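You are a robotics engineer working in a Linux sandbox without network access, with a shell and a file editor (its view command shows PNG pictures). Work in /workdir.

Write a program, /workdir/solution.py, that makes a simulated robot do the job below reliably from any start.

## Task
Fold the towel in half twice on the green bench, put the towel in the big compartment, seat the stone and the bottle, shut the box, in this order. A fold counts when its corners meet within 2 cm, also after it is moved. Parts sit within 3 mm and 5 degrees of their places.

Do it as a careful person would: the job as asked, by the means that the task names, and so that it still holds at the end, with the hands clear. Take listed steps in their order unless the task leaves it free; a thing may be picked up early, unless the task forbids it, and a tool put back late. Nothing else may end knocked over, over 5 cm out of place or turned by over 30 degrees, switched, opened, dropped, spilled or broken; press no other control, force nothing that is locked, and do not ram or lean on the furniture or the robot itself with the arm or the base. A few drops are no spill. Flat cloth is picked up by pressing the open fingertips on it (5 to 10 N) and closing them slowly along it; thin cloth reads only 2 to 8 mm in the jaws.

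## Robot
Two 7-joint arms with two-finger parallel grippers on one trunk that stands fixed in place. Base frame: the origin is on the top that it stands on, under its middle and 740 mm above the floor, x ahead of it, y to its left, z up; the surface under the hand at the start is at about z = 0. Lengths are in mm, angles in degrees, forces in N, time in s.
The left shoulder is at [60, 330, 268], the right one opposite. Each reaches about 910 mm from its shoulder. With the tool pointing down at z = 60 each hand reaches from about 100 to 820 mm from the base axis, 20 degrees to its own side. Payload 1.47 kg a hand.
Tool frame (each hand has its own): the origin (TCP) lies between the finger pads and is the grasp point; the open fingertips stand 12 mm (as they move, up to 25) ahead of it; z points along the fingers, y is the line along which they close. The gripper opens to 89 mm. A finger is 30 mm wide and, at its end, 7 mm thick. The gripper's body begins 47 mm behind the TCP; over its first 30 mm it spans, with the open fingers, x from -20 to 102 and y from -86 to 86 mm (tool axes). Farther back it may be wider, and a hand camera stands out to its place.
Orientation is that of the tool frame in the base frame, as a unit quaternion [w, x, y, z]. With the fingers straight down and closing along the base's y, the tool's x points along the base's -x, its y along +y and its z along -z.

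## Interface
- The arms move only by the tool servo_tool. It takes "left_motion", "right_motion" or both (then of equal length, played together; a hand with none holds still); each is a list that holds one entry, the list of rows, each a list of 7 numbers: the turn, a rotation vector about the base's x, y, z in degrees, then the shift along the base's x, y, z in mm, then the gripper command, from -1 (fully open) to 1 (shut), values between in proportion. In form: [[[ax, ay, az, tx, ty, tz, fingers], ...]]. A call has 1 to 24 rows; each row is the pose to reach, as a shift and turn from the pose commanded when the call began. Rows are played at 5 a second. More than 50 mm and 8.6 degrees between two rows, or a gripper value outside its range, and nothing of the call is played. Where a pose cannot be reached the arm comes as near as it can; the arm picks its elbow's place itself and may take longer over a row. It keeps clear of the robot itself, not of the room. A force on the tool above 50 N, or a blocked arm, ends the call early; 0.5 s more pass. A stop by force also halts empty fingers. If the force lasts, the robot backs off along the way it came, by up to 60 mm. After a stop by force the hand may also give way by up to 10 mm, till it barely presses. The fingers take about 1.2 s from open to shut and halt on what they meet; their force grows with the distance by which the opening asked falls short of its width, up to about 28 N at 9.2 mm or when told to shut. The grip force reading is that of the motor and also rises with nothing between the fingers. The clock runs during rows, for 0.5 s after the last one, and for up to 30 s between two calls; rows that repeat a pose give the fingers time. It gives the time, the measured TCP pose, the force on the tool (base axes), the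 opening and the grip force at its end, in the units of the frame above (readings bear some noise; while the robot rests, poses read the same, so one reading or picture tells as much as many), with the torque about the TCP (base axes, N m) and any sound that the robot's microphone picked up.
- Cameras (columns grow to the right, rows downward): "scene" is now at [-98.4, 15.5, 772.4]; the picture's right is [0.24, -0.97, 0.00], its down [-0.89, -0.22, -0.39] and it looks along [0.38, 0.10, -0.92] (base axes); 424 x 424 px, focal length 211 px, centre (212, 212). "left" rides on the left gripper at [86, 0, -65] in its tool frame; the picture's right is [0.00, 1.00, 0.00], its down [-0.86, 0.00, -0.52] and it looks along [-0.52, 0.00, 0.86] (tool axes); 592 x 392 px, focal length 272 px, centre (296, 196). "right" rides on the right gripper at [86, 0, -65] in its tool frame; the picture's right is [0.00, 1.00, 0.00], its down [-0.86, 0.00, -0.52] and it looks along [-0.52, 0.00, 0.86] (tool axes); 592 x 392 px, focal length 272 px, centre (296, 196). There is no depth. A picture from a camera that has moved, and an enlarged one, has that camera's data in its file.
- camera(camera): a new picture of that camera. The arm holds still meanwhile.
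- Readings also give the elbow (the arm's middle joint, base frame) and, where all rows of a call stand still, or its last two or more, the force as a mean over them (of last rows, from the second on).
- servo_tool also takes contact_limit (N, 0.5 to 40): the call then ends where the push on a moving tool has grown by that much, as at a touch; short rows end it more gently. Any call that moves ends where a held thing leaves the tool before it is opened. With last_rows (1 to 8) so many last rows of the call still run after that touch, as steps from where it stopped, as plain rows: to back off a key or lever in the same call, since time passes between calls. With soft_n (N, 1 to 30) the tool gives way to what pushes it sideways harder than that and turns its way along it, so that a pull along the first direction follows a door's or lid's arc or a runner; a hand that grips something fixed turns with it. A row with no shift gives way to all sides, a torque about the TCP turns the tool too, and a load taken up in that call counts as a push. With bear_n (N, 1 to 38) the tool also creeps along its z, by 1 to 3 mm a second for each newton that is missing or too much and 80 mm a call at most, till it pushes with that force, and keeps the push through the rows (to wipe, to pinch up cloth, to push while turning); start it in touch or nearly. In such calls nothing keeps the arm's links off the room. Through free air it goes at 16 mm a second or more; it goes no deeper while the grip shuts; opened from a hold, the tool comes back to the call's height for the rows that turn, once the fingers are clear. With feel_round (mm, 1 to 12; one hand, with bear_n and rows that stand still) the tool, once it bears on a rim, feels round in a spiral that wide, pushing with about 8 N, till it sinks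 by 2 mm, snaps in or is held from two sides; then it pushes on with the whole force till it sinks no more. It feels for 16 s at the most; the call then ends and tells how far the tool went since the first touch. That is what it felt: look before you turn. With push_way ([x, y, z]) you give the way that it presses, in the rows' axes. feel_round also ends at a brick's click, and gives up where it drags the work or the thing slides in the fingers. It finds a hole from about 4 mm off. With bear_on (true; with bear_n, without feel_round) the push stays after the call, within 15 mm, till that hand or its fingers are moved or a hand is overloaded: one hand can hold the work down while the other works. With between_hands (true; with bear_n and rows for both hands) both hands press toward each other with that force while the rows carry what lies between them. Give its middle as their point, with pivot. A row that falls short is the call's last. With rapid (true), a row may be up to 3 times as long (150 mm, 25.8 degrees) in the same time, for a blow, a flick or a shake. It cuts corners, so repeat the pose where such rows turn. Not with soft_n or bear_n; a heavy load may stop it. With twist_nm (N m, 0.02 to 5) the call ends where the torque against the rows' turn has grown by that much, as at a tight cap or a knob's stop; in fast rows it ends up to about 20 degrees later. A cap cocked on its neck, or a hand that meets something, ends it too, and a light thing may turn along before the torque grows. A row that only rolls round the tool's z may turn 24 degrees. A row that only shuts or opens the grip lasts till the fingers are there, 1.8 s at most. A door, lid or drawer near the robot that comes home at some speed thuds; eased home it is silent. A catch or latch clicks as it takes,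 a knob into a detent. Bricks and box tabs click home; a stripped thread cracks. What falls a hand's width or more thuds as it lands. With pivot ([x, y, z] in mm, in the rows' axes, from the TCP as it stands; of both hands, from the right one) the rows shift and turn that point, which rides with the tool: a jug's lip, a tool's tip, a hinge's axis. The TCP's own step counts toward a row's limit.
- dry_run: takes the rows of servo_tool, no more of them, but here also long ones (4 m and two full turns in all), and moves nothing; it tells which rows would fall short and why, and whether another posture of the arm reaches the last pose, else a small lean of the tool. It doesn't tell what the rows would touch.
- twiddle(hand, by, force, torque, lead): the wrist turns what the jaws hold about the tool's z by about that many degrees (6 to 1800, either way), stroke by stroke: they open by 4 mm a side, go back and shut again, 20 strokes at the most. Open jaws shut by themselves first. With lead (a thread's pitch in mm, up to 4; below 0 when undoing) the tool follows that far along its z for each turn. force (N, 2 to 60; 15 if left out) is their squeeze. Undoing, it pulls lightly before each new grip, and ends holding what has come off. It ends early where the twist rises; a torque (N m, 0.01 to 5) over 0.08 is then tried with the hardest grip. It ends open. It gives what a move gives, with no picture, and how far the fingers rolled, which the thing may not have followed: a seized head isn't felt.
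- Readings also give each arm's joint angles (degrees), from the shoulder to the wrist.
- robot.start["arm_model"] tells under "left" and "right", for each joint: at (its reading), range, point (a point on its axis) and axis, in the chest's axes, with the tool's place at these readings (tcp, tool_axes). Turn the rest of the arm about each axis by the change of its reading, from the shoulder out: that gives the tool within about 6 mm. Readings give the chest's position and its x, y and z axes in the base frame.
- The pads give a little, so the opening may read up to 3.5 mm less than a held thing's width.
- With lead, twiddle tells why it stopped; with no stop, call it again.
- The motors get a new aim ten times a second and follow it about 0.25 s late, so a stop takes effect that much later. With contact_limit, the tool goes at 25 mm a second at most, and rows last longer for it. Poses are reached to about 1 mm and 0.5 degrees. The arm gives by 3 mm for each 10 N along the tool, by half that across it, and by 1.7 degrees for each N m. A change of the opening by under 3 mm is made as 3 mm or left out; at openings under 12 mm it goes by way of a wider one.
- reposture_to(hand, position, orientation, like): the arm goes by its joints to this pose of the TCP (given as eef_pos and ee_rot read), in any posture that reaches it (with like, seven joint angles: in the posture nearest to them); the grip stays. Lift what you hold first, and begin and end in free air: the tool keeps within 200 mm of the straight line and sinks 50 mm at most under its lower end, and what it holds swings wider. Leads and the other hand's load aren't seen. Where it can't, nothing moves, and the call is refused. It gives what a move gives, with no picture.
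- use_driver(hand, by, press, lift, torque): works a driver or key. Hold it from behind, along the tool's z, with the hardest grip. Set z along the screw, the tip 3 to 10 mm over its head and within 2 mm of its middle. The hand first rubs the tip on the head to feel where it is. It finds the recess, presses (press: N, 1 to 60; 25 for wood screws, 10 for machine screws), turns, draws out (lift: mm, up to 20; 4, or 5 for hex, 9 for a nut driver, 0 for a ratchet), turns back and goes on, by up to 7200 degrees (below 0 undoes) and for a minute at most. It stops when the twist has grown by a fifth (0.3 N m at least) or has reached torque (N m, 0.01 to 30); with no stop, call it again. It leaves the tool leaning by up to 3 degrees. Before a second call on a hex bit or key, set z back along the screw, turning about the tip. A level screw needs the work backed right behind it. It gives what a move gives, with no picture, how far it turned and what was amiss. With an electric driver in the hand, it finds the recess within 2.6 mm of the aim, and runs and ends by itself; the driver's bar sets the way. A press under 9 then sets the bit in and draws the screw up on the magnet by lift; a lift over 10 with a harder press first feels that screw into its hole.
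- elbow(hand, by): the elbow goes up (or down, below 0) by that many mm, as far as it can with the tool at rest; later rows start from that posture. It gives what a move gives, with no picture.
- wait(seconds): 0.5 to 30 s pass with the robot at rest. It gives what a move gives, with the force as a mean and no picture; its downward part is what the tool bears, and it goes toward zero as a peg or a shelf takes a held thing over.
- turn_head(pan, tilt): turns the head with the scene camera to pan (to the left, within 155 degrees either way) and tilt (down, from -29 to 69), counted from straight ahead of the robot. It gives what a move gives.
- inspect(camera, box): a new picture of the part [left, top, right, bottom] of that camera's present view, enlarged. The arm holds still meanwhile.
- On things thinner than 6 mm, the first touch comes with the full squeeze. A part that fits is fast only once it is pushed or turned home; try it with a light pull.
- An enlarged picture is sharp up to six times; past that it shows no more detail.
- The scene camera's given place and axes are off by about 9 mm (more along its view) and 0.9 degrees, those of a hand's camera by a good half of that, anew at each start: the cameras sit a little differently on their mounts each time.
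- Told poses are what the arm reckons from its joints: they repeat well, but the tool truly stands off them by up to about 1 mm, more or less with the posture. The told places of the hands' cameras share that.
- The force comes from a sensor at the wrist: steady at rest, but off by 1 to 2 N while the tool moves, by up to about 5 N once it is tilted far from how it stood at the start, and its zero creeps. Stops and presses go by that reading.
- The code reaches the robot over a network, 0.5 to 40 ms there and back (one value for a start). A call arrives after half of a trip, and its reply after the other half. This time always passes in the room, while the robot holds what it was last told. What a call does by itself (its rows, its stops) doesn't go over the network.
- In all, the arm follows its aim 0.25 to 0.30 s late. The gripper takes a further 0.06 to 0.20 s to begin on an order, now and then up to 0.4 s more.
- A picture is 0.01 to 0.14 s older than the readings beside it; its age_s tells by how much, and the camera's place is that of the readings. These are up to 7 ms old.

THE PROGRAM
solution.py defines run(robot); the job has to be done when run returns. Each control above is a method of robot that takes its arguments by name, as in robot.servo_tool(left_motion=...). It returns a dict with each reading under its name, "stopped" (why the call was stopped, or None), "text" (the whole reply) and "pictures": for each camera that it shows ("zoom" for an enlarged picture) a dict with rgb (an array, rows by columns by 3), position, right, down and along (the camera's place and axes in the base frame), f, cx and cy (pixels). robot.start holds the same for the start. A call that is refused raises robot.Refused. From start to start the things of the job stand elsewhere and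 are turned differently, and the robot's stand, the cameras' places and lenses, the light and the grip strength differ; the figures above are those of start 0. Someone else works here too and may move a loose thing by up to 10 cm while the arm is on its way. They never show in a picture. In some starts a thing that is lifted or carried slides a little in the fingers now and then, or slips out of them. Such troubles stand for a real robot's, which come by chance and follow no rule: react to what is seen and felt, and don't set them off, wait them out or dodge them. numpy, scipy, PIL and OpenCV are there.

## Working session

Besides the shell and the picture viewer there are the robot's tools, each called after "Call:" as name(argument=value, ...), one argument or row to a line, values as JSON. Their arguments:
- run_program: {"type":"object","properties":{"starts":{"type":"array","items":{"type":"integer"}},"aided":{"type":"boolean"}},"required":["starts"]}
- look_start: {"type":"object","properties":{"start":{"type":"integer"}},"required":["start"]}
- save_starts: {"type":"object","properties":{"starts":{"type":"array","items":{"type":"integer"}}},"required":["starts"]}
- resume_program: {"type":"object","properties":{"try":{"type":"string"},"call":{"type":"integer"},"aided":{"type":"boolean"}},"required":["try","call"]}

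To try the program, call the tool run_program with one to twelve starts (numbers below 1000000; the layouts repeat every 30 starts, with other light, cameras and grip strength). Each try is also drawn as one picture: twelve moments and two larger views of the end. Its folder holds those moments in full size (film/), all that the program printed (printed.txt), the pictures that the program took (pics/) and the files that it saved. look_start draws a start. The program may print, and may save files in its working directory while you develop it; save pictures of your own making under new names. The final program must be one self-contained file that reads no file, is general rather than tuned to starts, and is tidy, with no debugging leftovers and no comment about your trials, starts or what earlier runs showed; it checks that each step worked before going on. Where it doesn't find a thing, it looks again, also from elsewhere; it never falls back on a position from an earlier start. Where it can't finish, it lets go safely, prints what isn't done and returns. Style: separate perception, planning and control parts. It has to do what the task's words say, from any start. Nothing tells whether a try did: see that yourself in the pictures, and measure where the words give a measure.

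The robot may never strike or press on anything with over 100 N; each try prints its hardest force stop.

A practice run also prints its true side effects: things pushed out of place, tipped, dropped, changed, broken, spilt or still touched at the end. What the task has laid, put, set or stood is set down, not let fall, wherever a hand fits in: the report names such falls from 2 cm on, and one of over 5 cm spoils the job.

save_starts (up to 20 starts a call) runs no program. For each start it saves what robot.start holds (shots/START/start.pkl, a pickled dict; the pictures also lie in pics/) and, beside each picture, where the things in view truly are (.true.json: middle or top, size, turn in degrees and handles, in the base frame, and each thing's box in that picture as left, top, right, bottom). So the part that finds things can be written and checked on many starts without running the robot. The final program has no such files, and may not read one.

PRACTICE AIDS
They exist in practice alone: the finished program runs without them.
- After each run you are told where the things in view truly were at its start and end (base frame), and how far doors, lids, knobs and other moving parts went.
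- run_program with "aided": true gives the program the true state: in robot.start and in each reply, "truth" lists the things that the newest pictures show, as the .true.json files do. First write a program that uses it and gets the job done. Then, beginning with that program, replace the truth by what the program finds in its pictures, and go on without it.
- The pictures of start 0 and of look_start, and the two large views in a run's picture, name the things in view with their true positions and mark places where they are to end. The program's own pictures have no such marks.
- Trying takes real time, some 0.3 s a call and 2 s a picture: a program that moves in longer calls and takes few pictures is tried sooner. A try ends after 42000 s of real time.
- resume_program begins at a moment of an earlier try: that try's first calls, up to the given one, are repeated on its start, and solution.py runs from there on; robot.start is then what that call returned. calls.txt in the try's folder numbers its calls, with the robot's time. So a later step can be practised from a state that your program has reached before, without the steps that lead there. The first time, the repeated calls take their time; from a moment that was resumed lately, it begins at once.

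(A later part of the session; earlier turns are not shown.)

```bash
cd /workdir && cat > /tmp/e4.py <<'EOF'
import sys; sys.path.insert(0,'dev')
from ed import *
sub('g_strokes.py','np.linspace(0, 1, 5)[:, None] * steps[..., 2]','np.multiply.outer(np.linspace(0, 1, 5), steps[..., 2])')
sub('h_control.py','''    def find_towel(self, near=None):
        """Looks at the towel till nearly all of its outline has been seen against the bench, and then scans it."""
        if near is None:
            self.rest(*HANDS)
            near = Towel([self.overlook()], self.bench).prism.centre
        views = []
''','''    def _spot_towel(self):
        """Roughly where the towel is, as the head sees it, or else a hand from over the box or the bench."""
        self.rest(*HANDS)
        spots = [self.things["box"].centre, *(self.bench.outward((along, 0.0)) for along in (0.0, -380.0, 380.0))]
        for view in itertools.chain([self.overlook()], (self.look_at(at_height(spot, 0.0), 500.0) for spot in spots)):
            with contextlib.suppress(Trouble):
                return Towel([view], self.bench).prism.centre
        raise Trouble("the towel is not on the bench")

    def find_towel(self, near=None):
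        """Looks at the towel till nearly all of its outline has been seen against the bench, and then scans it."""
        near, views = self._spot_towel() if near is None else near, []
''')
EOF
python3 /tmp/e4.py; sh dev/b.sh dev/cloth.py dev/r1.py && python3 dev/chk.py; for r in runs/19[3-7]_start*; do grep -h "SCOOP\|bitten" $r/log.txt 2>/dev/null| awk '{printf "%s ", ($3=="SCOOP")?substr($4,1,1):$5}'; done; echo; cat dev/t25.py
```

```text
f 2.9 f 2.7 f 12.3 s 4.4 f 12.0 f 3.2 f 3.5 f 12.5 f 2.9 s 4.8 f 3.5 f 5.1 f 2.9 s 4.4 f 2.9 s 4.7 f 2.9 s 2.1 f 2.5 s 4.3 f 3.2 s 4.3 f 12.8 s 4.4 f 4.0 f 2.9 s 6.7 f 2.3 s 4.3 f 2.9 s 4.3 f 2.9 s 4.3 f 2.9 s 4.5 
from t15 import *
from off import room_of
r=sys.argv[1]
pl=None
for n in sys.argv[2:]:
    room,th=room_of(f'{r}/s{n}.pkl'); d=pickle.load(open(f'/workdir/runs/{r}/s{n}.pkl','rb')); t=Towel([load(f'/workdir/runs/{r}/v{c:03d}.pkl') for c in d['views']],room.bench)
    pl=pl or StrokePlanner(room,th['box'],edges_of(room)); loose={k:th[k].prism for k in SEATS if k in th}
    for h in sorted([h for h in unfolding_holds(t) if h.stroke.kind=='pinch'],key=lambda h:h.cost)[:2]:
        print(n,h.stroke.side,h.bites[0],round(h.cost))
        for st in h.stroke.stances:
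            carry,c=pl._taking(Hold(h.stroke,[h.bites[0][None]]),st); m=pl._meeting(h.stroke,*st)
            if np.isfinite(c[0]): carry=[s[:,0] for s in carry]; print('  ',st[0].hand,st[0].side,c,way_margin(st,postures_at(st,carry[0]),carry,pl.room),m.top,bool(pl.halving(m,loose)),[{k:v.round() for k,v in j.items()} for _,_,j in m.hangs()])
```

Call:
resume_program(
  try="197_start1",
  call=674,
  aided=true,
)

```text
start 1: the program ran to its end; ended at 1207 s after 91 calls; force stops 0; side effects: none; picture: runs/202_start1/film.png
truly, at the start (base frame, mm): towel middle [238.0, -217.0, 16.0], its own corners [[220.0, -220.0, 1.0], [170.0, -253.0, 15.0], [188.0, -258.0, 22.0], [314.0, -128.0, 1.0]], 28% lying open; green bench top [283.0, -219.0, 0.0], turned -91.0 degrees; cleaning kit box middle [173.0, -586.0, 31.0], turned -38.0 degrees; oilstone middle [55.0, -127.0, 13.0], turned 38.0 degrees; kit box lid middle [391.0, 21.0, 20.0], turned 170.0 degrees
truly, at the end (base frame, mm): towel middle [277.0, -109.0, 14.0], its own corners [[225.0, -215.0, 1.0], [323.0, -218.0, 3.0], [344.0, -3.0, 1.0], [223.0, -96.0, 10.0]], 37% lying open; green bench top [283.0, -219.0, 0.0], turned -91.0 degrees; cleaning kit box middle [173.0, -586.0, 31.0], turned -38.0 degrees; oilstone middle [522.0, -333.0, 13.0], turned -95.0 degrees; dropper bottle middle [-3.0, -758.0, 23.0], turned -141.0 degrees; kit box lid middle [477.0, -655.0, 20.0], turned -10.0 degrees
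0 [427.2 170.5  20.1] -45.000000000000014 [0.4 0.2 0.9] [[1.0, -104.0], [-15.0, -98.0], [-4.0, -104.0], [-6.0, -99.0]]
11.0 [ 187.6 -142.8   -6.3] -45.778785705566406 [2.  1.9 8.4] [[28.0, -97.0], [15.0, -89.0], [26.0, -95.0], [24.0, -88.0]]
shift !outline of T is not that o spread spread
```

```bash
cd /workdir && cat > dev/r2.py <<'EOF'
def _slide(self, course):
    h = self.hands[0]; s0 = course.carry[0].copy(); way = unit((course.lay[0] - s0)[0, :2])
    for opening, forces in ((40., (8, 12, 18)), (55., (8, 12, 18)), (68., (6, 8, 10, 12)), (80., (6, 8, 10))):
        self._glide([self._at_height(20.)], 20.); self._play([self.state] * 3, [opening] * 3)
        self._glide([self._at_height(4.)], 6., contact_limit=4.)
        for force in forces:
            out = []
            for d in (150 * way, 150 * way + 80 * left_of(way), 0 * way):
                self._play([self._at_height(2.0)] * 3, bear_n=force)
                self._glide([s0 + np.r_[d, 0, 0, 0]], 12.0, settle=2, bear_n=force)
                out.append(f"{self.arms.pose(h).point[2] - tip_length(opening):.1f}/{self.arms.force(h)[2]:.1f}")
            self.eyes.look(h); f = self.state[0]
            print(opening, force, *out, Rect(f[:2], f[2], (0, 0)).inward(KK())[:2].round().tolist())
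    raise TimeoutError
Folder._slide = _slide
def run(robot):
    f = folder_of(robot, '197_start1/s674.pkl')
    try: f.make(f.find_holds())
    except TimeoutError: pass
EOF
sh dev/b.sh dev/cloth.py dev/r2.py && python3 dev/chk.py; OMP_NUM_THREADS=1 python3 dev/build.py; cd dev; OMP_NUM_THREADS=1 python3 t25.py 197_start18 299 2>&1 | cut -c1-250
```

```text
299 -1 [ 141. -162.   45.] 167
299 1 [ 154. -197.   -6.] 168
```

Call:
resume_program(
  try="197_start1",
  call=674,
  aided=true,
)

```text
start 1: the program ran to its end; ended at 1273 s after 123 calls; force stops 0; side effects: none; picture: runs/203_start1/film.png
truly, at the start (base frame, mm): towel middle [238.0, -217.0, 16.0], its own corners [[220.0, -220.0, 1.0], [170.0, -253.0, 15.0], [188.0, -258.0, 22.0], [314.0, -128.0, 1.0]], 28% lying open; green bench top [283.0, -219.0, 0.0], turned -91.0 degrees; cleaning kit box middle [173.0, -586.0, 31.0], turned -38.0 degrees; oilstone middle [55.0, -127.0, 13.0], turned 38.0 degrees; kit box lid middle [391.0, 21.0, 20.0], turned 170.0 degrees
truly, at the end (base frame, mm): towel middle [432.0, 165.0, 18.0], its own corners [[380.0, 78.0, 1.0], [371.0, 98.0, 6.0], [375.0, 82.0, 1.0], [381.0, 87.0, 4.0]], 15% lying open; green bench top [283.0, -219.0, 0.0], turned -91.0 degrees; big compartment top [154.0, -611.0, 6.0], turned -38.0 degrees; cleaning kit box middle [173.0, -586.0, 31.0], turned -38.0 degrees; oilstone middle [522.0, -333.0, 13.0], turned -95.0 degrees; dropper bottle middle [-3.0, -758.0, 23.0], turned -141.0 degrees; kit box lid middle [477.0, -655.0, 20.0], turned -10.0 degrees
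40.0 8 3.7/8.4 3.3/8.2 3.5/7.3 [[5.0, -102.0], [-12.0, -96.0]]
40.0 12 2.8/12.3 3.2/11.0 2.9/12.8 [[7.0, -103.0], [-10.0, -96.0]]
40.0 18 -6.4/19.0 -7.6/18.2 -7.0/18.4 [[-3.0, -102.0], [-3.0, -84.0]]
55.0 8 3.8/8.2 3.4/8.7 3.5/7.6 [[-3.0, -101.0], [-17.0, -93.0]]
55.0 12 -2.6/10.6 -5.4/10.2 -11.1/9.9 [[6.0, -103.0], [-10.0, -87.0]]
55.0 18 -29.0/9.0 -21.0/10.8 -35.1/8.8 [[6.0, -103.0], [-17.0, -88.0]]
68.0 6 4.6/5.2 4.3/6.3 4.4/7.1 [[7.0, -104.0], [-13.0, -91.0]]
68.0 8 4.1/7.4 4.2/7.8 4.1/7.2 [[9.0, -102.0], [-10.0, -90.0]]
68.0 10 -1.1/9.5 -3.4/8.0 -10.0/8.1 [[21.0, -98.0], [-3.0, -87.0]]
68.0 12 -17.6/9.8 -14.4/8.2 -18.5/9.9 [[22.0, -99.0], [2.0, -89.0]]
80.0 6 3.0/7.2 4.0/5.7 2.7/6.8 [[24.0, -99.0], [3.0, -90.0]]
80.0 8 -1.4/8.3 -1.7/7.6 -5.2/7.4 [[32.0, -99.0], [12.0, -91.0]]
80.0 10 -12.5/7.7 -11.5/6.6 -14.1/7.7 [[34.0, -100.0], [14.0, -92.0]]
```

```bash
cd /workdir && cat > /tmp/e5.py <<'EOF'
import sys; sys.path.insert(0,'dev')
from ed import *
between('g_strokes.py','def buckling(','def tightness(','')
sub('g_strokes.py','''            totals += 10 * buckling(start + [0, 0, turned], steps)
            totals[np.abs(steps[:, 2]) > (16 if stance[0].lean else 360)] = np.inf
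''','')
sub('g_strokes.py','"shift": Rub(80.0, 80.0, 0.0, 0.0, 11.0)','"shift": Rub(58.0, 58.0, 0.0, 0.0, 7.5)')
sub('j_folder.py','''        start = course.carry[0][0, :3]
        force = RUBS["shift"].force * np.interp(buckling(start, course.station - start), (0.3, 0.65), (1.0, 0.55))
        self._play([self._at_height(2.0)] * 3, bear_n=force)
        self._glide(course.lay, 10.0, settle=2, bear_n=force)
        hslide(self, force)''','''        start, pressing = course.carry[0][0, :3], {"bear_n": RUBS["shift"].force, "push_way": [0.0, 0.0, -1.0]}
        self._play([self._at_height(2.0)] * 3, **pressing)
        self._glide(course.lay, 12.0, settle=2, **pressing)
        hslide(self, 7.5)''')
sub('j_folder.py','''        if self._glide([scooping_state(shut, FULL_OPENING, *key) for key in SCOOP_WAYS[course.stroke.kind]], 10.0, contact_limit=7.0):
            self._glide([scooping_state(shut, FULL_OPENING, 40.0, down) for down in (20, -40)], 10.0)
            raise Trouble("the fingers met something at the edge of the bench")
        peek2("raised", self)
        self._play([scooping_state(shut, opening) for opening in openings], openings)
        self._play([self.state] * 2)
        peek2("bitten", self); tw(f"bitten {self.arms.width(self.hands[0])}", placed(shut[0], -SCOOP_DEPTH, -course.stroke.offsets[0]))
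        self._check_grip()
''','''        if not self._glide([scooping_state(shut, FULL_OPENING, *key) for key in SCOOP_WAYS[course.stroke.kind]], 10.0, contact_limit=7.0):
            peek2("raised", self)
            self._play([scooping_state(shut, opening) for opening in openings], openings)
            self._play([self.state] * 2)
            peek2("bitten", self); tw(f"bitten {self.arms.width(self.hands[0])}", placed(shut[0], -SCOOP_DEPTH, -course.stroke.offsets[0]))
            if self.arms.width(self.hands[0]) > self.ALL_LAYERS[course.stroke.kind]:
                return
            self._play([scooping_state(shut, opening) for opening in openings[::-1]], openings[::-1])
        self._glide([scooping_state(shut, FULL_OPENING, 40.0, down) for down in (20, -40)], 10.0)
        raise Trouble("the hem of the towel was not scooped up whole")
''')
sub('j_folder.py','''(18.5, 9.0), (9.0, 18.5)])
''','''(18.5, 9.0), (9.0, 18.5)])
    ALL_LAYERS = {"flip": 1.7, "stow": 3.4}
''')
EOF
python3 /tmp/e5.py; cat >> dev/r1.py <<'EOF'
_st = Stroke.stances.fget
Stroke.stances = property(lambda s: [x for x in _st(s) if s.kind != 'shift' or x[0].lean])
EOF
sh dev/b.sh dev/cloth.py dev/r1.py && python3 dev/chk.py; cat dev/t24.py; ls runs/197_start18/s*.pkl | sed 's/.*s\([0-9]*\).pkl/\1/' | xargs
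```

```text
from off import *
import re
r=sys.argv[1]; ims=[]
L=open(f'/workdir/runs/{r}/log.txt').read()
for f in sorted(glob.glob(f'/workdir/runs/{r}/s*.pkl'),key=lambda f:int(re.findall(r's(\d+).pkl',f)[0]))[int(sys.argv[2]):int(sys.argv[3])]:
    d=pickle.load(open(f,'rb'))
    if 'views' not in d: continue
    n=int(re.findall(r's(\d+).pkl',f)[0]); v=load(f"/workdir/runs/{r}/v{d['views'][2]:03d}.pkl"); t=v.truth['towel']; K=np.array(t['own_corners']); c=np.array(t['centre'][:2])
    k=.5; a,b=np.meshgrid(np.arange(-200,200,1/k),np.arange(-200,200,1/k)); px=v.project(np.stack([c[0]-b,c[1]-a,0*a+3],-1)).astype(np.float32); im=cv2.remap(cv2.GaussianBlur(v.rgb.astype(np.uint8),(0,0),.8),px[...,0],px[...,1],1)
    P=lambda p:(int((c[1]-p[1]+200)*k),int((c[0]-p[0]+200)*k))
    for q in K: cv2.circle(im,P(q),3,(0,255,255),1)
    m=re.search(r'COURSE (\w+) .*?\) ([\d.]+) \[\[(.*?)\]\]',L[L.index(f'[{n} '):])
    if m: q=np.array(eval(m[3])); cv2.arrowedLine(im,P(q),P(placed(q,30.)),(255,255,0),1,tipLength=.3); cv2.putText(im,f'{n} {m[1]} {float(m[2]):.0f}',(2,12),0,.4,(255,255,255))
    ims.append(im)
save(ims,6)
053 105 134 167 204 234 267 299 334 369 400 453 486 518 546 575 622 651 698
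```

Call:
resume_program(
  try="197_start1",
  call=674,
  aided=true,
)

```text
start 1: the program ran to its end; ended at 1192 s after 93 calls; force stops 0; side effects: none; picture: runs/204_start1/film.png
truly, at the start (base frame, mm): towel middle [238.0, -217.0, 16.0], its own corners [[220.0, -220.0, 1.0], [170.0, -253.0, 15.0], [188.0, -258.0, 22.0], [314.0, -128.0, 1.0]], 28% lying open; green bench top [283.0, -219.0, 0.0], turned -91.0 degrees; cleaning kit box middle [173.0, -586.0, 31.0], turned -38.0 degrees; oilstone middle [55.0, -127.0, 13.0], turned 38.0 degrees; kit box lid middle [391.0, 21.0, 20.0], turned 170.0 degrees
truly, at the end (base frame, mm): towel middle [162.0, -611.0, 11.0], its own corners [[60.0, -613.0, 7.0], [65.0, -612.0, 14.0], [59.0, -622.0, 9.0], [61.0, -615.0, 9.0]], 27% lying open; green bench top [283.0, -219.0, 0.0], turned -91.0 degrees; big compartment top [154.0, -611.0, 6.0], turned -38.0 degrees; cleaning kit box middle [173.0, -586.0, 31.0], turned -38.0 degrees; oilstone middle [522.0, -333.0, 13.0], turned -95.0 degrees; kit box lid middle [477.0, -655.0, 20.0], turned -10.0 degrees
0 [433.9 176.2  29.7] -45.000000000000014 [0.6 0.4 0.9] [[1.0, -104.0], [-15.0, -97.0], [-5.0, -104.0], [-7.0, -99.0]]
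7.5 [ 193.9 -113.5   27.3] -45.778785705566406 [2.  2.2 8.2] [[4.0, -104.0], [-14.0, -98.0], [-3.0, -104.0], [-5.0, -100.0]]
0 [ 203.6 -118.5   29.1] 89.56741390625692 [0.  0.3 0.3] [[-76.0, 78.0], [-59.0, 86.0], [-71.0, 83.0], [-66.0, 81.0]]
7.5 [   1.2 -127.7   28.1] 89.45948043482409 [ 2.7 -0.1  7.4] [[-76.0, 73.0], [-60.0, 83.0], [-72.0, 80.0], [-67.0, 77.0]]
shift r46/-15 stow 13~4.19
```

```bash
cd /workdir && python3 dev/build.py && cat > dev/t27.py <<'EOF'
from t15 import *
def one(s):
    room,th=true_room(s); pl=StrokePlanner(room,th['box'],edges_of(room)); out=[s]
    for h in HANDS:
        for o in (3.,-3.):
          for sd in (1,-1):
            m=pl._meeting(Stroke('pinch',(o,),0.),Jaw(h,sd)); c=pl.halving(m,{}); out.append(f"{h[0]}{m.margin(pl.room):.0f}:{c.cost:.0f}" if c else f"{h[0]}--{[int(np.isfinite(pl._workable(HALVE,st)[1]).sum()) for st,_,_ in m.hangs()]}")
    print(*out,flush=True)
if __name__=='__main__':
    from multiprocessing import Pool
    Pool(2).map(one,[int(a) for a in sys.argv[1:]] or range(20),1)
EOF
cd dev; time OMP_NUM_THREADS=1 python3 t27.py; python3 t24.py 197_start18 0 18
```

```text
0 l--[0, 0] l--[0, 0] l--[0, 0] l--[0, 0] r61:9 r61:9 r67:9 r46:10
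1 l54:13 l67:12 l62:12 l62:12 r61:7 r61:7 r61:7 r54:7
2 l54:8 l53:7 l54:7 l54:7 r--[0, 0] r--[0, 0] r--[0, 0] r--[0, 0]
3 l23:7 l31:5 l56:5 l63:5 r--[0, 0] r--[0, 0] r--[0, 0] r--[0, 0]
4 l22:4 l55:4 l62:4 l62:4 r--[0, 0] r--[0, 0] r--[0, 0] r--[0, 0]
6 l23:8 l27:7 l56:7 l63:7 r--[0, 0] r--[0, 0] r--[0, 0] r--[0, 0]
5 l22:5 l50:5 l62:5 l62:5 r--[19, 8] r--[19, 8] r--[19, 8] r--[19, 8]
7 l54:47 l61:47 l61:47 l61:47 r61:5 r61:5 r61:5 r46:6
8 l22:4 l50:4 l62:4 l62:4 r--[0, 0] r--[0, 0] r--[0, 0] r--[0, 0]
9 l34:6 l63:4 l62:4 l62:4 r--[0, 0] r--[0, 0] r--[0, 0] r--[0, 0]
10 l31:8 l24:5 l61:6 l61:6 r--[0, 0] r--[0, 0] r--[0, 0] r--[0, 0]
11 l54:13 l67:14 l61:13 l61:13 r61:7 r61:7 r61:7 r54:7
12 l32:8 l24:6 l61:6 l61:6 r--[1, 0] r--[1, 0] r--[1, 0] r--[1, 0]
13 l54:22 l67:23 l62:23 l62:23 r61:9 r61:8 r61:9 r54:9
14 l54:15 l67:16 l62:16 l62:16 r61:6 r61:6 r61:6 r54:6
15 l22:4 l66:4 l62:4 l62:4 r--[0, 0] r--[0, 0] r--[0, 0] r--[0, 0]
16 l23:11 l27:9 l56:9 l56:9 r--[0, 0] r--[0, 0] r--[0, 0] r--[0, 0]
17 l--[2, 0] l--[2, 0] l--[2, 0] l--[2, 0] r62:9 r62:9 r67:9 r41:9
18 l23:5 l36:4 l61:4 l61:4 r--[0, 0] r--[0, 0] r--[0, 0] r--[0, 0]
19 l54:13 l67:14 l62:14 l62:14 r61:9 r61:9 r61:9 r54:9
real	3m56.631s
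user	7m33.972s
sys	0m1.106s
```

View /workdir/dev/m.png

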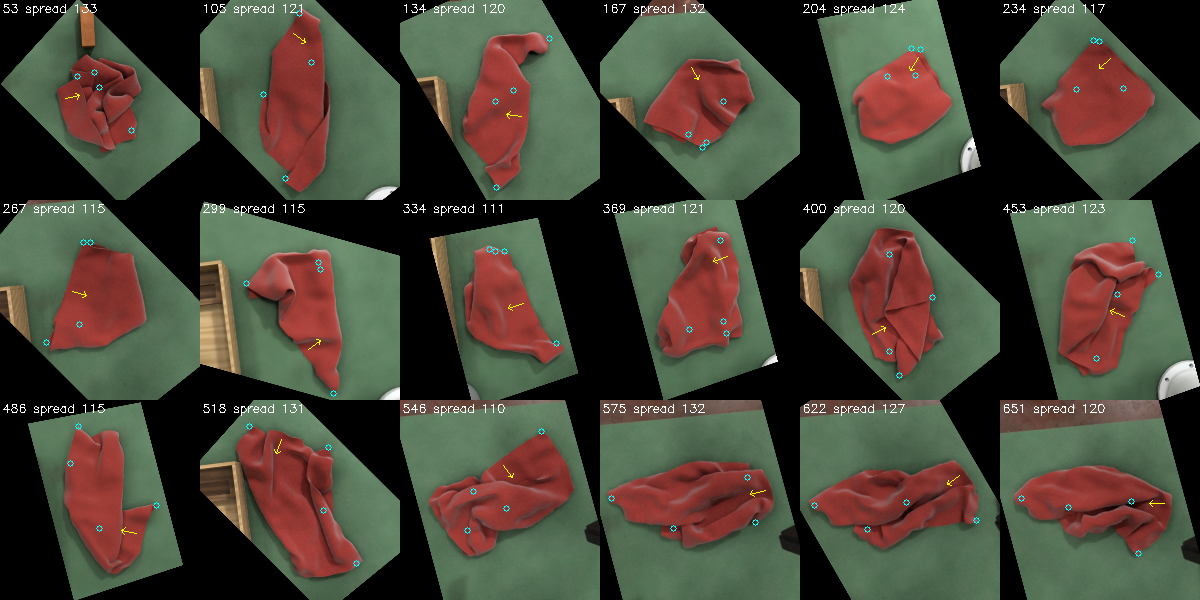

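```bash
cd /workdir && cat > dev/t28.py <<'EOF'
from off import *
import re,lib
lib.note=lambda *a:0
def one(r):
    out=[]
    try: L=open(r+'/log.txt').read()
    except: return out
    if 'COURSE pinch' not in L and 'COURSE spread' not in L: return out
    for f in sorted(glob.glob(r+'/s*.pkl'),key=lambda f:int(re.findall(r's(\d+).pkl',f)[0])):
        d=pickle.load(open(f,'rb'))
        if 'views' not in d: continue
        n=int(re.findall(r's(\d+).pkl',f)[0])
        try: vs=[load(f"{r}/v{c:03d}.pkl") for c in d['views']]; K=np.array(vs[2].truth['towel']['own_corners']); rest=L[L.index(f'[{n} '):]
        except Exception: continue
        m=re.search(r'COURSE (\w+) .*?\) ([\d.]+) \[\[(.*?)\]\]',rest)
        if not m or '],' in m[3]: continue
        seg=rest[m.end():].split('TOWEL seen')[0]
        t=Towel(vs,Rect(**d['bench'])); prev=d['stroke'] and d['stroke'][0]['kind']
        if prev in('halve','flip','stow') and m[1] not in ('pinch','spread'): continue
        hs=unfolding_holds(t)
        cs=[]
        for c in t.corners:
            def hem(i): return t.thinness(placed(np.r_[t.at(i),t.inward(i)],15.))
            cs.append(dict(p=c.point,inward=c.inward,spread=c.spread,merit=c.merit,thin=t.thinness(placed(c.frame,26.)),hems=[(hem(c.index+35*w),hem(c.index+60*w),t.smooth_run(c.index,w)) for w in (1,-1)]))
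        out.append(dict(run=r.split('/')[-1],n=n,prev=prev,station=d['stroke'] and d['stroke'][1],kind=m[1],cost=float(m[2]),bite=np.array(eval(m[3])),K=K,outline=t.outline,area=t.area,corners=cs,best=min([h.cost for h in hs if h.stroke.kind=='pinch'],default=170),seg=seg))
    return out
if __name__=='__main__':
    from multiprocessing import Pool
    rs=[r for r in sorted(glob.glob('/workdir/runs/*_start*')) if int(r.split('/')[-1][:3])>=130 and os.path.exists(r+'/log.txt') and ('COURSE pinch' in open(r+'/log.txt').read() or int(r.split('/')[-1][:3])>=190)]
    D=sum(Pool(2).map(one,rs,1),[]); pickle.dump(D,open('/tmp/D.pkl','wb')); print(len(rs),len(D))
EOF
cd dev; time OMP_NUM_THREADS=1 python3 t28.py; df -h /workdir | tail -1
```

```text
40 112
/dev/vda        252G   12G   70G  14% /
real	1m29.575s
user	2m44.665s
sys	0m5.607s
```

```bash
cd /workdir && cat > dev/t29.py <<'EOF'
from off import *
import re
D=pickle.load(open('/tmp/D.pkl','rb'))
print('SPREADS: dist to corner -> next best pinch cost / kind')
S=[]
for a,b in zip(D,D[1:]):
    if a['run']==b['run'] and a['kind']=='spread' and 'TROUBLE' not in a['seg']:
        S.append((round(norm(a['K'][:,:2]-a['bite'][:2]).min()),round(b['best']),b['kind'][0]))
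print(*[f'{a}>{b}{c}' for a,b,c in sorted(S)])
print('TAILS: dist of tail tip from true corner')
T=[]
for a in D:
    if a['prev']=='spread' and a['station'] is not None:
        s=a['station']; o=a['outline']; tip=o[(o@direction(s[2])).argmax()]; T.append(round(norm(a['K'][:,:2]-tip).min()))
print(sorted(T))
print('PINCHES')
for a in sorted([a for a in D if a['kind']=='pinch'],key=lambda a:a['cost']):
    print(round(a['cost']),round(norm(a['K'][:,:2]-a['bite'][:2]).min()),'ok' if 'halved' in a['seg'] else [x[:22] for x in re.findall('TROUBLE (?:the )?(.*)',a['seg'])][:1],end=' | ')
EOF
cd dev; python3 t29.py
```

```text
SPREADS: dist to corner -> next best pinch cost / kind
15>88p 15>150s 16>109s 16>138s 17>154s 18>9p 20>103s 20>146s 22>163s 24>143s 32>114s 34>130s 35>111s 35>158s 36>159s 36>162s 39>135s 39>157s 39>157s 40>51p 41>134s 41>163s 42>19p 42>57p 44>139s 45>162s 45>164s 48>156s 49>96p 49>148s 49>161s 51>135s 53>166s 54>167s 56>55s 56>121s 61>71s 62>108s 64>12p 65>81p 67>116s 67>135s 67>167s 68>166s 69>108s 69>151s 74>81p 81>164s 82>62p 84>137s 85>153s 94>164s 95>151s 95>152s 96>161s 98>130s 101>168s 104>159s 108>55p 116>29p 121>159s 123>158s 125>34s 137>10p
TAILS: dist of tail tip from true corner
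[0, 0, 1, 1, 1, 2, 2, 2, 2, 2, 2, 2, 3, 3, 3, 3, 3, 3, 3, 3, 3, 3, 3, 4, 4, 4, 4, 4, 4, 5, 5, 8, 9, 10, 10, 10, 11, 11, 12, 12, 12, 14, 14, 15, 16, 18, 20, 20, 23, 26, 27, 27, 27, 27, 28, 30, 31, 32, 40, 41, 45, 46, 59, 70, 72, 84, 92, 94, 99, 103, 109]
PINCHES
3 47 ok | 3 48 ok | 3 49 ok | 4 47 ok | 4 48 ok | 4 48 ok | 5 49 ok | 5 48 ok | 5 50 ok | 5 47 ok | 6 50 ok | 6 50 ok | 8 48 ok | 10 46 ok | 11 46 ['second corner of the t'] | 12 44 ok | 13 49 ok | 14 21 ['towel is not in the fi'] | 14 48 ok | 14 45 ok | 22 46 ok | 31 49 ['second corner of the t'] | 43 48 ['hem of the towel stand'] | 53 46 ok | 54 47 ok | 60 48 ok | 61 48 ok | 67 33 ok | 84 33 ok | 86 48 ok | 91 47 ok | 98 49 ok | 101 49 ['corner of the towel wa'] | 
```

```bash
cd /workdir && cat > dev/t30.py <<'EOF'
from off import *
import re
D=pickle.load(open('/tmp/D.pkl','rb')); R=[]
for a in D:
    if a['prev'] is None: continue
    s=a['station']; o=a['outline']; tip=o[(o@direction(s[2])).argmax()] if s is not None else np.array([9e9,0])
    for c in a['corners']:
        flat=max(h[0]*np.sqrt(h[1])*min(h[2]/75,1) for h in c['hems']); cost=170*(1-np.sqrt(np.sqrt(c['merit'])*c['thin']*flat))
        R.append((cost,norm(a['K'][:,:2]-c['p']).min(),norm(tip-c['p'])<25,a,c))
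R.sort(key=lambda r:r[0])
for lo,hi in ((0,60),(60,100),(100,115),(115,130),(130,140),(140,150),(150,160),(160,171)):
    q=[r for r in R if lo<=r[0]<hi]; print(lo,hi,'tail',sum(r[1]<9 for r in q if r[2]),'/',sum(r[2] for r in q),'other',sum(r[1]<9 for r in q if not r[2]),'/',sum(not r[2] for r in q))
ims=[]
for cost,d,tail,a,c in [r for r in R if r[1]<9 and r[0]>100][:36]:
    dd=pickle.load(open(f"/workdir/runs/{a['run']}/s{a['n']:03d}.pkl",'rb')); v=load(f"/workdir/runs/{a['run']}/v{dd['views'][2]:03d}.pkl")
    x,y=np.meshgrid(np.arange(-75,75,1.),np.arange(-15,125,1.)); u=direction(c['inward']); px=v.project(at_height(c['p']+y[...,None]*u+x[...,None]*left_of(u),3.)).astype(np.float32); im=cv2.remap(v.rgb.astype(np.uint8),px[...,0],px[...,1],1)
    cv2.putText(im,f"{cost:.0f}{'T'*int(tail)} {c['spread']:.0f} {c['merit']:.1f} {c['thin']:.1f}",(2,12),0,.4,(255,255,255)); ims.append(im)
save(ims,9)
EOF
cd dev; python3 t30.py
```

```text
0 60 tail 6 / 6 other 11 / 11
60 100 tail 1 / 1 other 9 / 11
100 115 tail 0 / 0 other 4 / 7
115 130 tail 2 / 2 other 3 / 8
130 140 tail 1 / 1 other 8 / 10
140 150 tail 3 / 3 other 4 / 7
150 160 tail 2 / 7 other 11 / 44
160 171 tail 19 / 42 other 39 / 252
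```

View /workdir/dev/m.png

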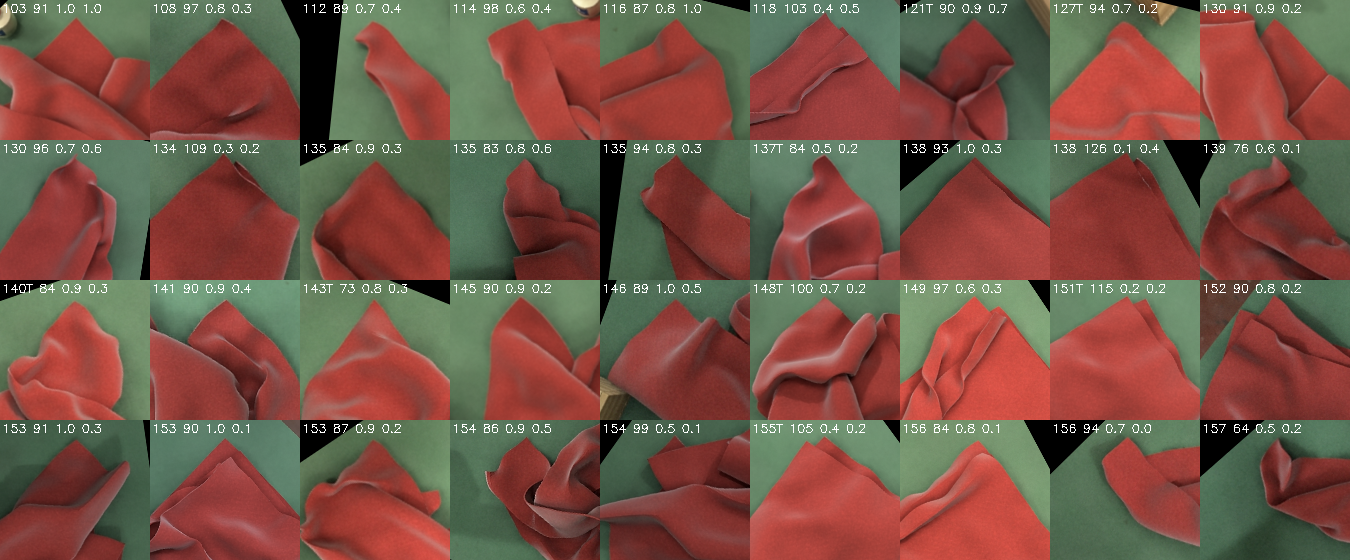

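```bash
cd /workdir && cat > /tmp/e6.py <<'EOF'
import sys; sys.path.insert(0,'dev')
from ed import *
between('g_strokes.py','def unfolding_holds(','def folded_holds(','''def unfolding_holds(towel, spreads_made):
    """The holds that take a rumpled towel up by a corner, or else lay a corner free; the more that has failed, the less it promises."""
    def bite(index):
        return placed(np.r_[towel.at(index), towel.inward(index)], BITE_DEPTH)

    def hem(index):
        """How likely the outline is an edge of the cloth's own there."""
        return towel.thinness(bite(index)) * (0.3 + 0.7 * towel.free.take(index, mode="wrap"))

    spreading = 130 + 5 * min(spreads_made, 6)
    holds = [Hold(SPREAD, [bite(index)], spreading - 12 * hem(index)) for index in range(0, len(towel.outline), 30)]
    holds += plucking_holds(towel, spreading + 30)
    for corner in towel.corners:
        for hold in pinching_holds(corner.frame, corner.spread):
            way, run = hold.stroke.side, towel.smooth_run(corner.index, hold.stroke.side)
            flat = towel.thinness(placed(corner.frame, 26.0)) * hem(corner.index + 35 * way) * np.sqrt(hem(corner.index + 60 * way))
            holds.append(replace(hold, cost=190 * (1 - corner.merit ** 0.75 * flat ** 0.27 * min(run / 70, 1.0))))
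            index = corner.index + way * int(np.clip(run - 20, 30, CORNER_ROOM))
            holds.append(Hold(SPREAD, [bite(index)], spreading - 20 * corner.merit - 10 * hem(index)))
    return holds


''')
sub('j_folder.py','self.failed_bites, self.shifts_made = [], 0','self.failed_bites, self.shifts_made, self.spreads_made = [], 0, 0')
sub('j_folder.py','''stroke.middle(station), 0
''','''stroke.middle(station), 0
        self.spreads_made = self.spreads_made + 1 if stroke is SPREAD else 0
''')
sub('j_folder.py','unfolding_holds(towel)','unfolding_holds(towel, self.spreads_made)')
EOF
python3 /tmp/e6.py; grep -n -B2 -A6 "edge of" runs/197_start5/log.txt | cut -c1-200 | head -24; grep -n "def edge_near" -A22 src/c_edges.py; grep -n "found no way" -B4 runs/197_start7/log.txt | cut -c1-220 | head -24
```

```text
28-[317 505s] TOWEL seen halve top 57 [[-57,147,10],[-39,-155,3],[-27,-148,3],[-41,150,15]] 17 305
29-[317 505s] COURSE shift (Jaw(hand='right', side=-1, lean=0.0),) 26.36 [[417.0, -342.0, 64.0]] [ 451.1 -468.3   51.3]
30:[319 509s] TROUBLE the edge of the bench is not in view
31-[337 531s] folded? [21.2 20.8] 0.97
32-[337 531s] TOWEL seen halve top 57 [[-57,147,10],[-39,-155,3],[-27,-148,3],[-41,150,15]] 17 305
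33-[337 531s] COURSE shift (Jaw(hand='right', side=-1, lean=0.0),) 26.35 [[417.0, -342.0, 64.0]] [ 451.1 -468.3   51.3]
34:[339 534s] TROUBLE the edge of the bench is not in view
35-[357 556s] folded? [21.  22.1] 0.97
36-[357 556s] TROUBLE the outline of the towel is not that of the fold
37-[357 556s] TOWEL seen halve top 57 [[-57,147,10],[-39,-155,3],[-27,-148,3],[-41,150,15]] 17 305
38-[357 556s] COURSE pinch (Jaw(hand='left', side=-1, lean=0.0),) 11.88 [[430.0, -151.0, -70.0]] [ 418. -110.  195.]
39-[363 573s] TOWEL pinch [-0.7 -1. ] 90 -1 top 57 [[253,4,10],[-50,4,3],[-43,-9,3],[255,-12,15]] 17 305
40-[379 610s] PEEK offer 2 [ 4.6 -3.3 21.8]
115:def edge_near(view, frame):
116-    """The frame on the bench's edge that lies next to the given one; both face inwards."""
117-    depths, lanes = np.meshgrid(np.arange(-29.5, 36.0), np.arange(-150.0, 151.0, 5.0))
118-    points = at_height(Rect(frame[:2], frame[2], (0, 0)).outward(np.stack([depths, lanes], -1)), 0.0)
119-    green = view.sample(view.material("bench"), view.project(points), 0.5)
120-    clear = (green[:, -8:].min(1) > 0.5) & (green[:, :8].max(1) < 0.5)
121-    if clear.sum() < 15:
122-        raise Trouble("the edge of the bench is not in view")
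123-    slope, depth = siegelslopes(36.0 - green[clear].sum(1), lanes[clear, 0])
124-    return placed(frame, depth, 0.0, -np.degrees(slope))
125-
126-
127-def open_edges(views, bench, wall):
128-    """Frames along the bench's front edge, and along an end of it beyond which views from above show the reddish floor."""
129-    def floor_share(frames):
130-        beyond = at_height(np.stack([placed(frames[8:-8], -out) for out in (90.0, 130.0, 170.0)]), 0.0)
131-        return np.any([view.sample(view.colours[..., 0], view.project(beyond)) > 0.5 for view in views], axis=0).mean()
132-
133-    _, *ends, front = sorted(bench.sides(10.0), key=lambda frames: frames[:, :2].mean(0) @ wall[1])
134-    return np.concatenate([front] + [end for end in ends if floor_share(end) > 0.2])
135-
136-
137-def share_of(view, material, points):
54-[324 525s] TOWEL felt top 42 [[6,4,12],[-4,5,7],[3,-2,8],[-1,4,10]] 7 11
55-[334 540s] INSIDE 7.0 23136.72
56-[334 540s] TOWEL inside top 42 [[370,-268,12],[376,-276,7],[377,-266,8],[375,-273,10]] 7 11
57-[345 556s] TROUBLE the stone is not in the fingers
58:[360 574s] TROUBLE a posture was refused: it found no way there; nothing moved
59:[362 575s] TROUBLE a posture was refused: it found no way there; nothing moved
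60:[364 576s] TROUBLE a posture was refused: it found no way there; nothing moved
61:[366 577s] TROUBLE a posture was refused: it found no way there; nothing moved
62:[384 605s] TROUBLE a posture was refused: it found no way there; nothing moved
63:[386 606s] TROUBLE a posture was refused: it found no way there; nothing moved
64:[388 607s] TROUBLE a posture was refused: it found no way there; nothing moved
65:[390 608s] TROUBLE a posture was refused: it found no way there; nothing moved
66:[408 638s] TROUBLE a posture was refused: it found no way there; nothing moved
67:[410 638s] TROUBLE a posture was refused: it found no way there; nothing moved
68:[412 639s] TROUBLE a posture was refused: it found no way there; nothing moved
```

```bash
cd /workdir && cat > /tmp/a.py <<'EOF'
import sys; sys.path.insert(0,'dev')
from off import *
v=load('runs/197_start5/v319.pkl'); im=v.rgb.astype(np.uint8).copy(); m=(v.material('bench')*255).astype(np.uint8)
room,th=room_of('197_start5/s317.pkl')
for p in v.project(at_height(np.concatenate(room.bench.sides(10.)),0.)):
    if np.abs(p).max()<1000: cv2.circle(im,tuple(p.astype(int).tolist()),1,(255,255,0))
print(room.bench, v.truth['green bench'])
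v2=load('runs/197_start5/v317.pkl')
save([im,np.dstack([m]*3),cv2.resize(v2.rgb.astype(np.uint8),(592,392))],3)
EOF
python3 /tmp/a.py; sed -n '345,372p' runs/197_start7/calls.txt | xargs; sed -n '69,100p' runs/197_start7/log.txt | cut -c1-150 | uniq -f2 -c; ls runs/197_start7/v3[456]*.pkl | xargs -n1 basename | xargs
```

```text
Rect(centre=array([147.6 ,  37.72]), yaw=96.26627969741821, size=(1184.244873046875, 694.201904296875), height=0.0, rim=0.0) {'name': 'green bench', 'top': [150.0, 38.0, 0.0], 'size': [1190.0, 690.0], 'yaw': 96.0}
345 555.5 s servo_tool 346 556.6 s servo_tool 347 557.8 s servo_tool 348 560.2 s reposture_to 349 562.2 s servo_tool 350 562.2 s camera 351 563.8 s servo_tool 352 566.3 s reposture_to 353 566.3 s camera 354 567.5 s servo_tool 355 568.6 s servo_tool 356 570.9 s servo_tool 357 572.2 s servo_tool 358 572.2 s camera 359 574.0 s servo_tool 360 574.9 s servo_tool 361 575.9 s servo_tool 362 576.8 s servo_tool 363 581.8 s servo_tool 364 585.6 s servo_tool 365 586.5 s servo_tool 366 587.7 s servo_tool 367 589.8 s reposture_to 368 591.5 s reposture_to 369 593.0 s servo_tool 370 593.0 s camera 371 594.6 s servo_tool 372 597.5 s reposture_to
      1 [416 646s] SLID [-0.4  0.2  4.1  0.   0.8  0. ]
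      1 [436 674s] STOP servo_tool stopped in row 5 (left hand): the held thing left the tool
      1 [436 676s] TROUBLE stopped in row 5 (left hand): the held thing left the tool; the commanded pose is now the measured one
      1 [456 707s] box again [-1.7  1. ] -0.05
      1 [459 710s] box again [-0.5  0.2] -0.32
      1 [462 714s] high 0.1 [ 0.4  0.6 -0.5] [ 0.9 -0.6  0.1]
      1 [487 761s] STOP reposture_to stopped (left hand): the held thing left the tool
      1 [487 761s] TEXT heard: thud
      1 [487 764s] TROUBLE stopped (left hand): the held thing left the tool; the commanded pose is now the measured one
      1 [506 796s] SLID [-1.7 -0.1  0.6  0.   1.6  0. ]
      1 [507 796s] STOP servo_tool stopped in row 3 (left hand): the held thing left the tool
      1 [507 798s] TROUBLE stopped in row 3 (left hand): the held thing left the tool; the commanded pose is now the measured one
      1 [534 836s] STOP reposture_to stopped (left hand): the held thing left the tool
      1 [534 836s] TEXT heard: thud
      1 [534 840s] TROUBLE stopped (left hand): the held thing left the tool; the commanded pose is now the measured one
      1 [594 939s] SLID [-2.   0.   4.4  0.   1.9 -0. ]
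      1 [602 952s] TROUBLE no hand gets at the bottle
      1 [618 975s] STOP reposture_to stopped (left hand): the held thing left the tool
      1 [618 975s] TEXT heard: thud
      1 [618 978s] TROUBLE stopped (left hand): the held thing left the tool; the commanded pose is now the measured one
      1 [640 1006s] SLID [-1.5 -0.   1.3  0.  -2.9 -0. ]
      1 [691 1095s] TROUBLE no hand gets at the bottle
      1 [710 1130s] box again [0.2 0.3] -0.07
      1 [713 1132s] box again [ 0.5 -0.1] 0.01
      1 [716 1136s] high 0.0 [-0.7  1.4  0. ] [ 0.6 -0.5  0. ]
      1 [742 1182s] SLID [ 1.4 -0.   6.5  0.3 -0.3 -0. ]
      2 [742 1182s] box again [0. 0.] 0.0
      1 [748 1190s] high 2.72 [ 0.1  1.4 -3. ] [-0.5  0.4  2.7]
      1 [749 1192s] high 2.64 [0.3 0.8 5.4] [ 0.8 -0.8  2.6]
      1 [750 1195s] high 2.53 [-0.8  1.4  7.1] [ 0.6 -0.8  2.5]
      1 [750 1195s] TROUBLE the lid does not go into its place
v341.pkl v350.pkl v353.pkl v358.pkl
```

View /workdir/dev/m.png

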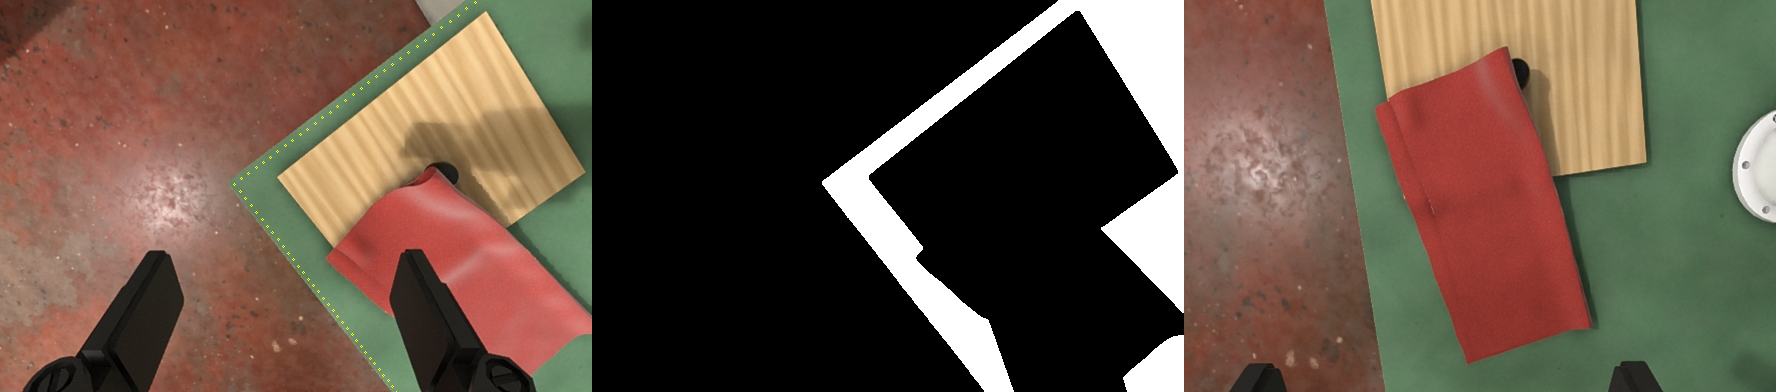

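```bash
cd /workdir && head -27 runs/197_start5/log.txt | grep -v PEEK | cut -c1-170; cat > /tmp/a.py <<'EOF'
import sys; sys.path.insert(0,'dev')
from off import *
last=None
for f in sorted(glob.glob('runs/197_start5/v*.pkl')):
    d=pickle.load(open(f,'rb')); t=[t for t in d['truth'] or [] if t['name']=='kit box lid']
    if t and (last is None or norm(np.subtract(t[0]['centre'],last))>8): last=t[0]['centre']; print(f[-8:],last,t[0]['yaw'])
for f in sorted(glob.glob('runs/197_start5/s*.pkl')): print(f[-8:],pickle.load(open(f,'rb'))['things']['lid']['point'].round())
EOF
python3 /tmp/a.py;  sed -n '101,120p' runs/197_start7/log.txt | cut -c1-150; sed -n 50,99p src/f_route.py
```

```text
[3 1s] TEXT left hand out of reach, row 1 [-36.4  -8.8  33.5 115.9   5.1  71.5 175.2] [ -32.    37.9   89.4   82.3  -38.1   95.6 -127.2]
[5 7s] TEXT right hand out of reach, row 1 [ 55.1 -30.8  -0.  140.1  -0.1  70.8   0.1] [  -9.9   13.7   44.4   84.5   -9.5   85.6 -145.5]
[57 82s] TOWEL seen  top 59 [[270,50,1],[282,113,26],[289,98,42],[212,-70,1]] 66 198
[128 227s] TROUBLE the fingers met something beside the lid
[203 336s] COURSE pinch (Jaw(hand='left', side=-1, lean=0.0),) 3.38 [[182.0, -31.0, 128.0]] [ 418. -264.  195.]
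[209 347s] TOWEL pinch [1.2 0.4] 92 0 top 59 [[8,-118,1],[50,-167,26],[34,-163,42],[-49,2,1]] 66 198
[228 385s] clamp right 1.9
[237 406s] entered 5.3
[253 422s] ran -11:26(0.82 53 21) 2:25 14:20 21:18 26:20 33:24 44:24 55:23
[254 424s] clamp left 1.9
[255 424s] HALVE (Jaw(hand='right', side=-1, lean=50.0), Jaw(hand='left', side=1, lean=10.0)) [ 418. -264.  195.] 18.93
[261 433s] SPAN 264.5 [-0.2 -0.   0.2  0.2  1.1]
[271 444s] resting [None, (array([ -15.1, -153.3]), 91, np.float64(1.0))]
[271 444s] TOWEL resting top 137 [[-23,147,12],[-16,-153,2],[160,-154,130],[160,145,137]] 221 371
[278 454s] resting [None, (array([ -12.1, -154.4]), 89, np.float64(1.0))]
[278 454s] TOWEL resting top 136 [[-19,147,12],[-12,-154,3],[159,-153,130],[159,145,136]] 217 369
[285 465s] resting [None, (array([ -13.5, -154.1]), 89, np.float64(1.0))]
[285 465s] TOWEL resting top 136 [[-20,147,12],[-14,-154,4],[159,-153,131],[159,145,136]] 217 369
[288 468s] resting [None, (array([ -13.7, -154.3]), 89, np.float64(1.0))]
[288 468s] TOWEL resting top 115 [[-20,147,12],[-14,-154,4],[108,-154,111],[102,145,115]] 162 342
[292 472s] TOWEL down top 54 [[-37,145,12],[-14,-156,4],[18,-153,29],[11,145,34]] 52 304
[297 478s] TOWEL halved top 57 [[-57,147,10],[-39,-155,3],[-27,-148,3],[-41,150,15]] 17 305
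[317 505s] folded? [21.  20.2] 0.96
v002.pkl [335.0, -181.0, 20.0] 96.0
v114.pkl [385.0, -413.0, 130.0] 97.0
v122.pkl [386.0, -412.0, 20.0] 97.0
v132.pkl [337.0, -432.0, 20.0] 97.0
v143.pkl [386.0, -413.0, 130.0] 98.0
v151.pkl [386.0, -413.0, 20.0] 98.0
v162.pkl [368.0, -416.0, 130.0] -83.0
v170.pkl [368.0, -414.0, 20.0] -82.0
v180.pkl [367.0, -414.0, 130.0] -82.0
v188.pkl [367.0, -415.0, 20.0] -82.0
v198.pkl [367.0, -415.0, 130.0] -82.0
v209.pkl [367.0, -415.0, 20.0] -82.0
v465.pkl [129.0, 115.0, 130.0] -141.0
v473.pkl [129.0, 115.0, 20.0] -141.0
v665.pkl [296.0, 385.0, 185.0] -1.0
v668.pkl [295.0, 385.0, 112.0] -1.0
v676.pkl [296.0, 385.0, 76.0] -2.0
s057.pkl [ 335. -181.    0.]
s255.pkl [ 367. -415.    0.]
s317.pkl [ 367. -415.    0.]
s337.pkl [ 367. -415.    0.]
s357.pkl [ 367. -415.    0.]
s410.pkl [ 367. -415.    0.]
s451.pkl [ 367. -415.    0.]
s533.pkl [129. 115.   0.]
[754 1205s] SLID [ 1.8  0.   2.3 -0.2 -1.6  0.3]
[777 1241s] SLID [0.1 0.  5.7 0.1 0.2 0.2]
[777 1241s] box again [0. 0.] 0.0
[780 1244s] box again [0. 0.] 0.0
[783 1249s] high -0.29 [-1.1  1.8 -2.7] [ 0.3 -0.3 -0.3]
[790 1262s] TOWEL end top 42 [[369,-267,12],[375,-275,7],[376,-265,8],[373,-272,10]] 7 11
               things_gap(arm_chain(hand, joints)[2], gripper_points(opening), FEET[2:4]) - 21,
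               arms_gap({hand: joints, other(hand): resting_posture(other(hand))}) - 32, 3 * (joints[..., 5] - 6)]
    for prism in [*room.prisms.values(), disc((0, 0), 2000.0)]:
        gaps = np.maximum(prism.distance(spheres), spheres[..., 2] - prism.height) - SPHERE_RADII[WRIST_SPHERES]
        margins.append(3 * gaps.min(-1))
    margins += [3 * (np.abs(joints - posture).max(-1) - 12) for arm, posture in room.refused if arm == hand]
    return np.nan_to_num(np.min(margins, axis=0), nan=-99.0)


def tucked_posture(hand, swing, radius, height, wrist):
    point = at_height(SHOULDER[hand][:2] + radius * direction(swing), height)
    joints = upright_posture(hand, Pose(point, tool_axes(swing + 180)))
    joints[[0, 6]] = swing, wrist
    return joints


def leg_is_plain(hand, postures):
    """Whether the tool stays so near its straight line that the arm takes this leg as it is."""
    points = arm_chain(hand, postures)[2].point
    line = points[-1] - points[0]
    along = ((points - points[0]) @ line / max(line @ line, 1.0)).clip(0, 1)[:, None]
    sag = min(points[0, 2], points[-1, 2]) - points[:, 2].min()
    return norm(points - points[0] - along * line).max() < 160.0 and sag < 35.0


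def find_route(hand, start, goal, gap_of, room):
    """Postures to pass on the way to `goal` so that `gap_of` stays wide, or None."""
    wanted = min(35.0, gap_of(start) - 3.0, gap_of(goal) - 3.0)
    routes = [[]]
    for parts in ([0.5], [0.0], [1.0], [0.0, 1.0], [0.25, 0.75], [0.0, 0.5, 1.0], [0.0, 0.33, 0.67, 1.0]):
        for radius, height in itertools.product((430, 340, 260, 210), (180, 300, 420)):
            between = [start + (goal - start) * part for part in parts]
            routes.append([tucked_posture(hand, joints[0] + joints[2], radius, height, joints[6]) for joints in between])
    routes = [[start, *route, goal] for route in routes]
    best, best_gap = None, min(8.0, wanted)
    for route in sorted(routes, key=lambda route: (np.abs(np.diff(route, axis=0)).max(1) + 35).sum()):
        legs = [np.linspace(a, b, int(np.abs(b - a)[:6].max() / 3 + abs(b[6] - a[6]) / 12) + 3)
                for a, b in zip(route, route[1:])]
        gap = gap_of(np.concatenate(legs)).min()
        if gap > best_gap - 1e-6 and all(leg_is_plain(hand, leg) for leg in legs) and all(
                posture_margin(hand, posture, room) > 0 for posture in route[1:-1]):
            best, best_gap = route[1:], gap
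            if gap >= wanted:
                break
    return best


def resting_posture(hand):
    side = 1 if hand == "left" else -1
    return tucked_posture(hand, side * 55.0, 320.0, 260.0, 0.0)
```

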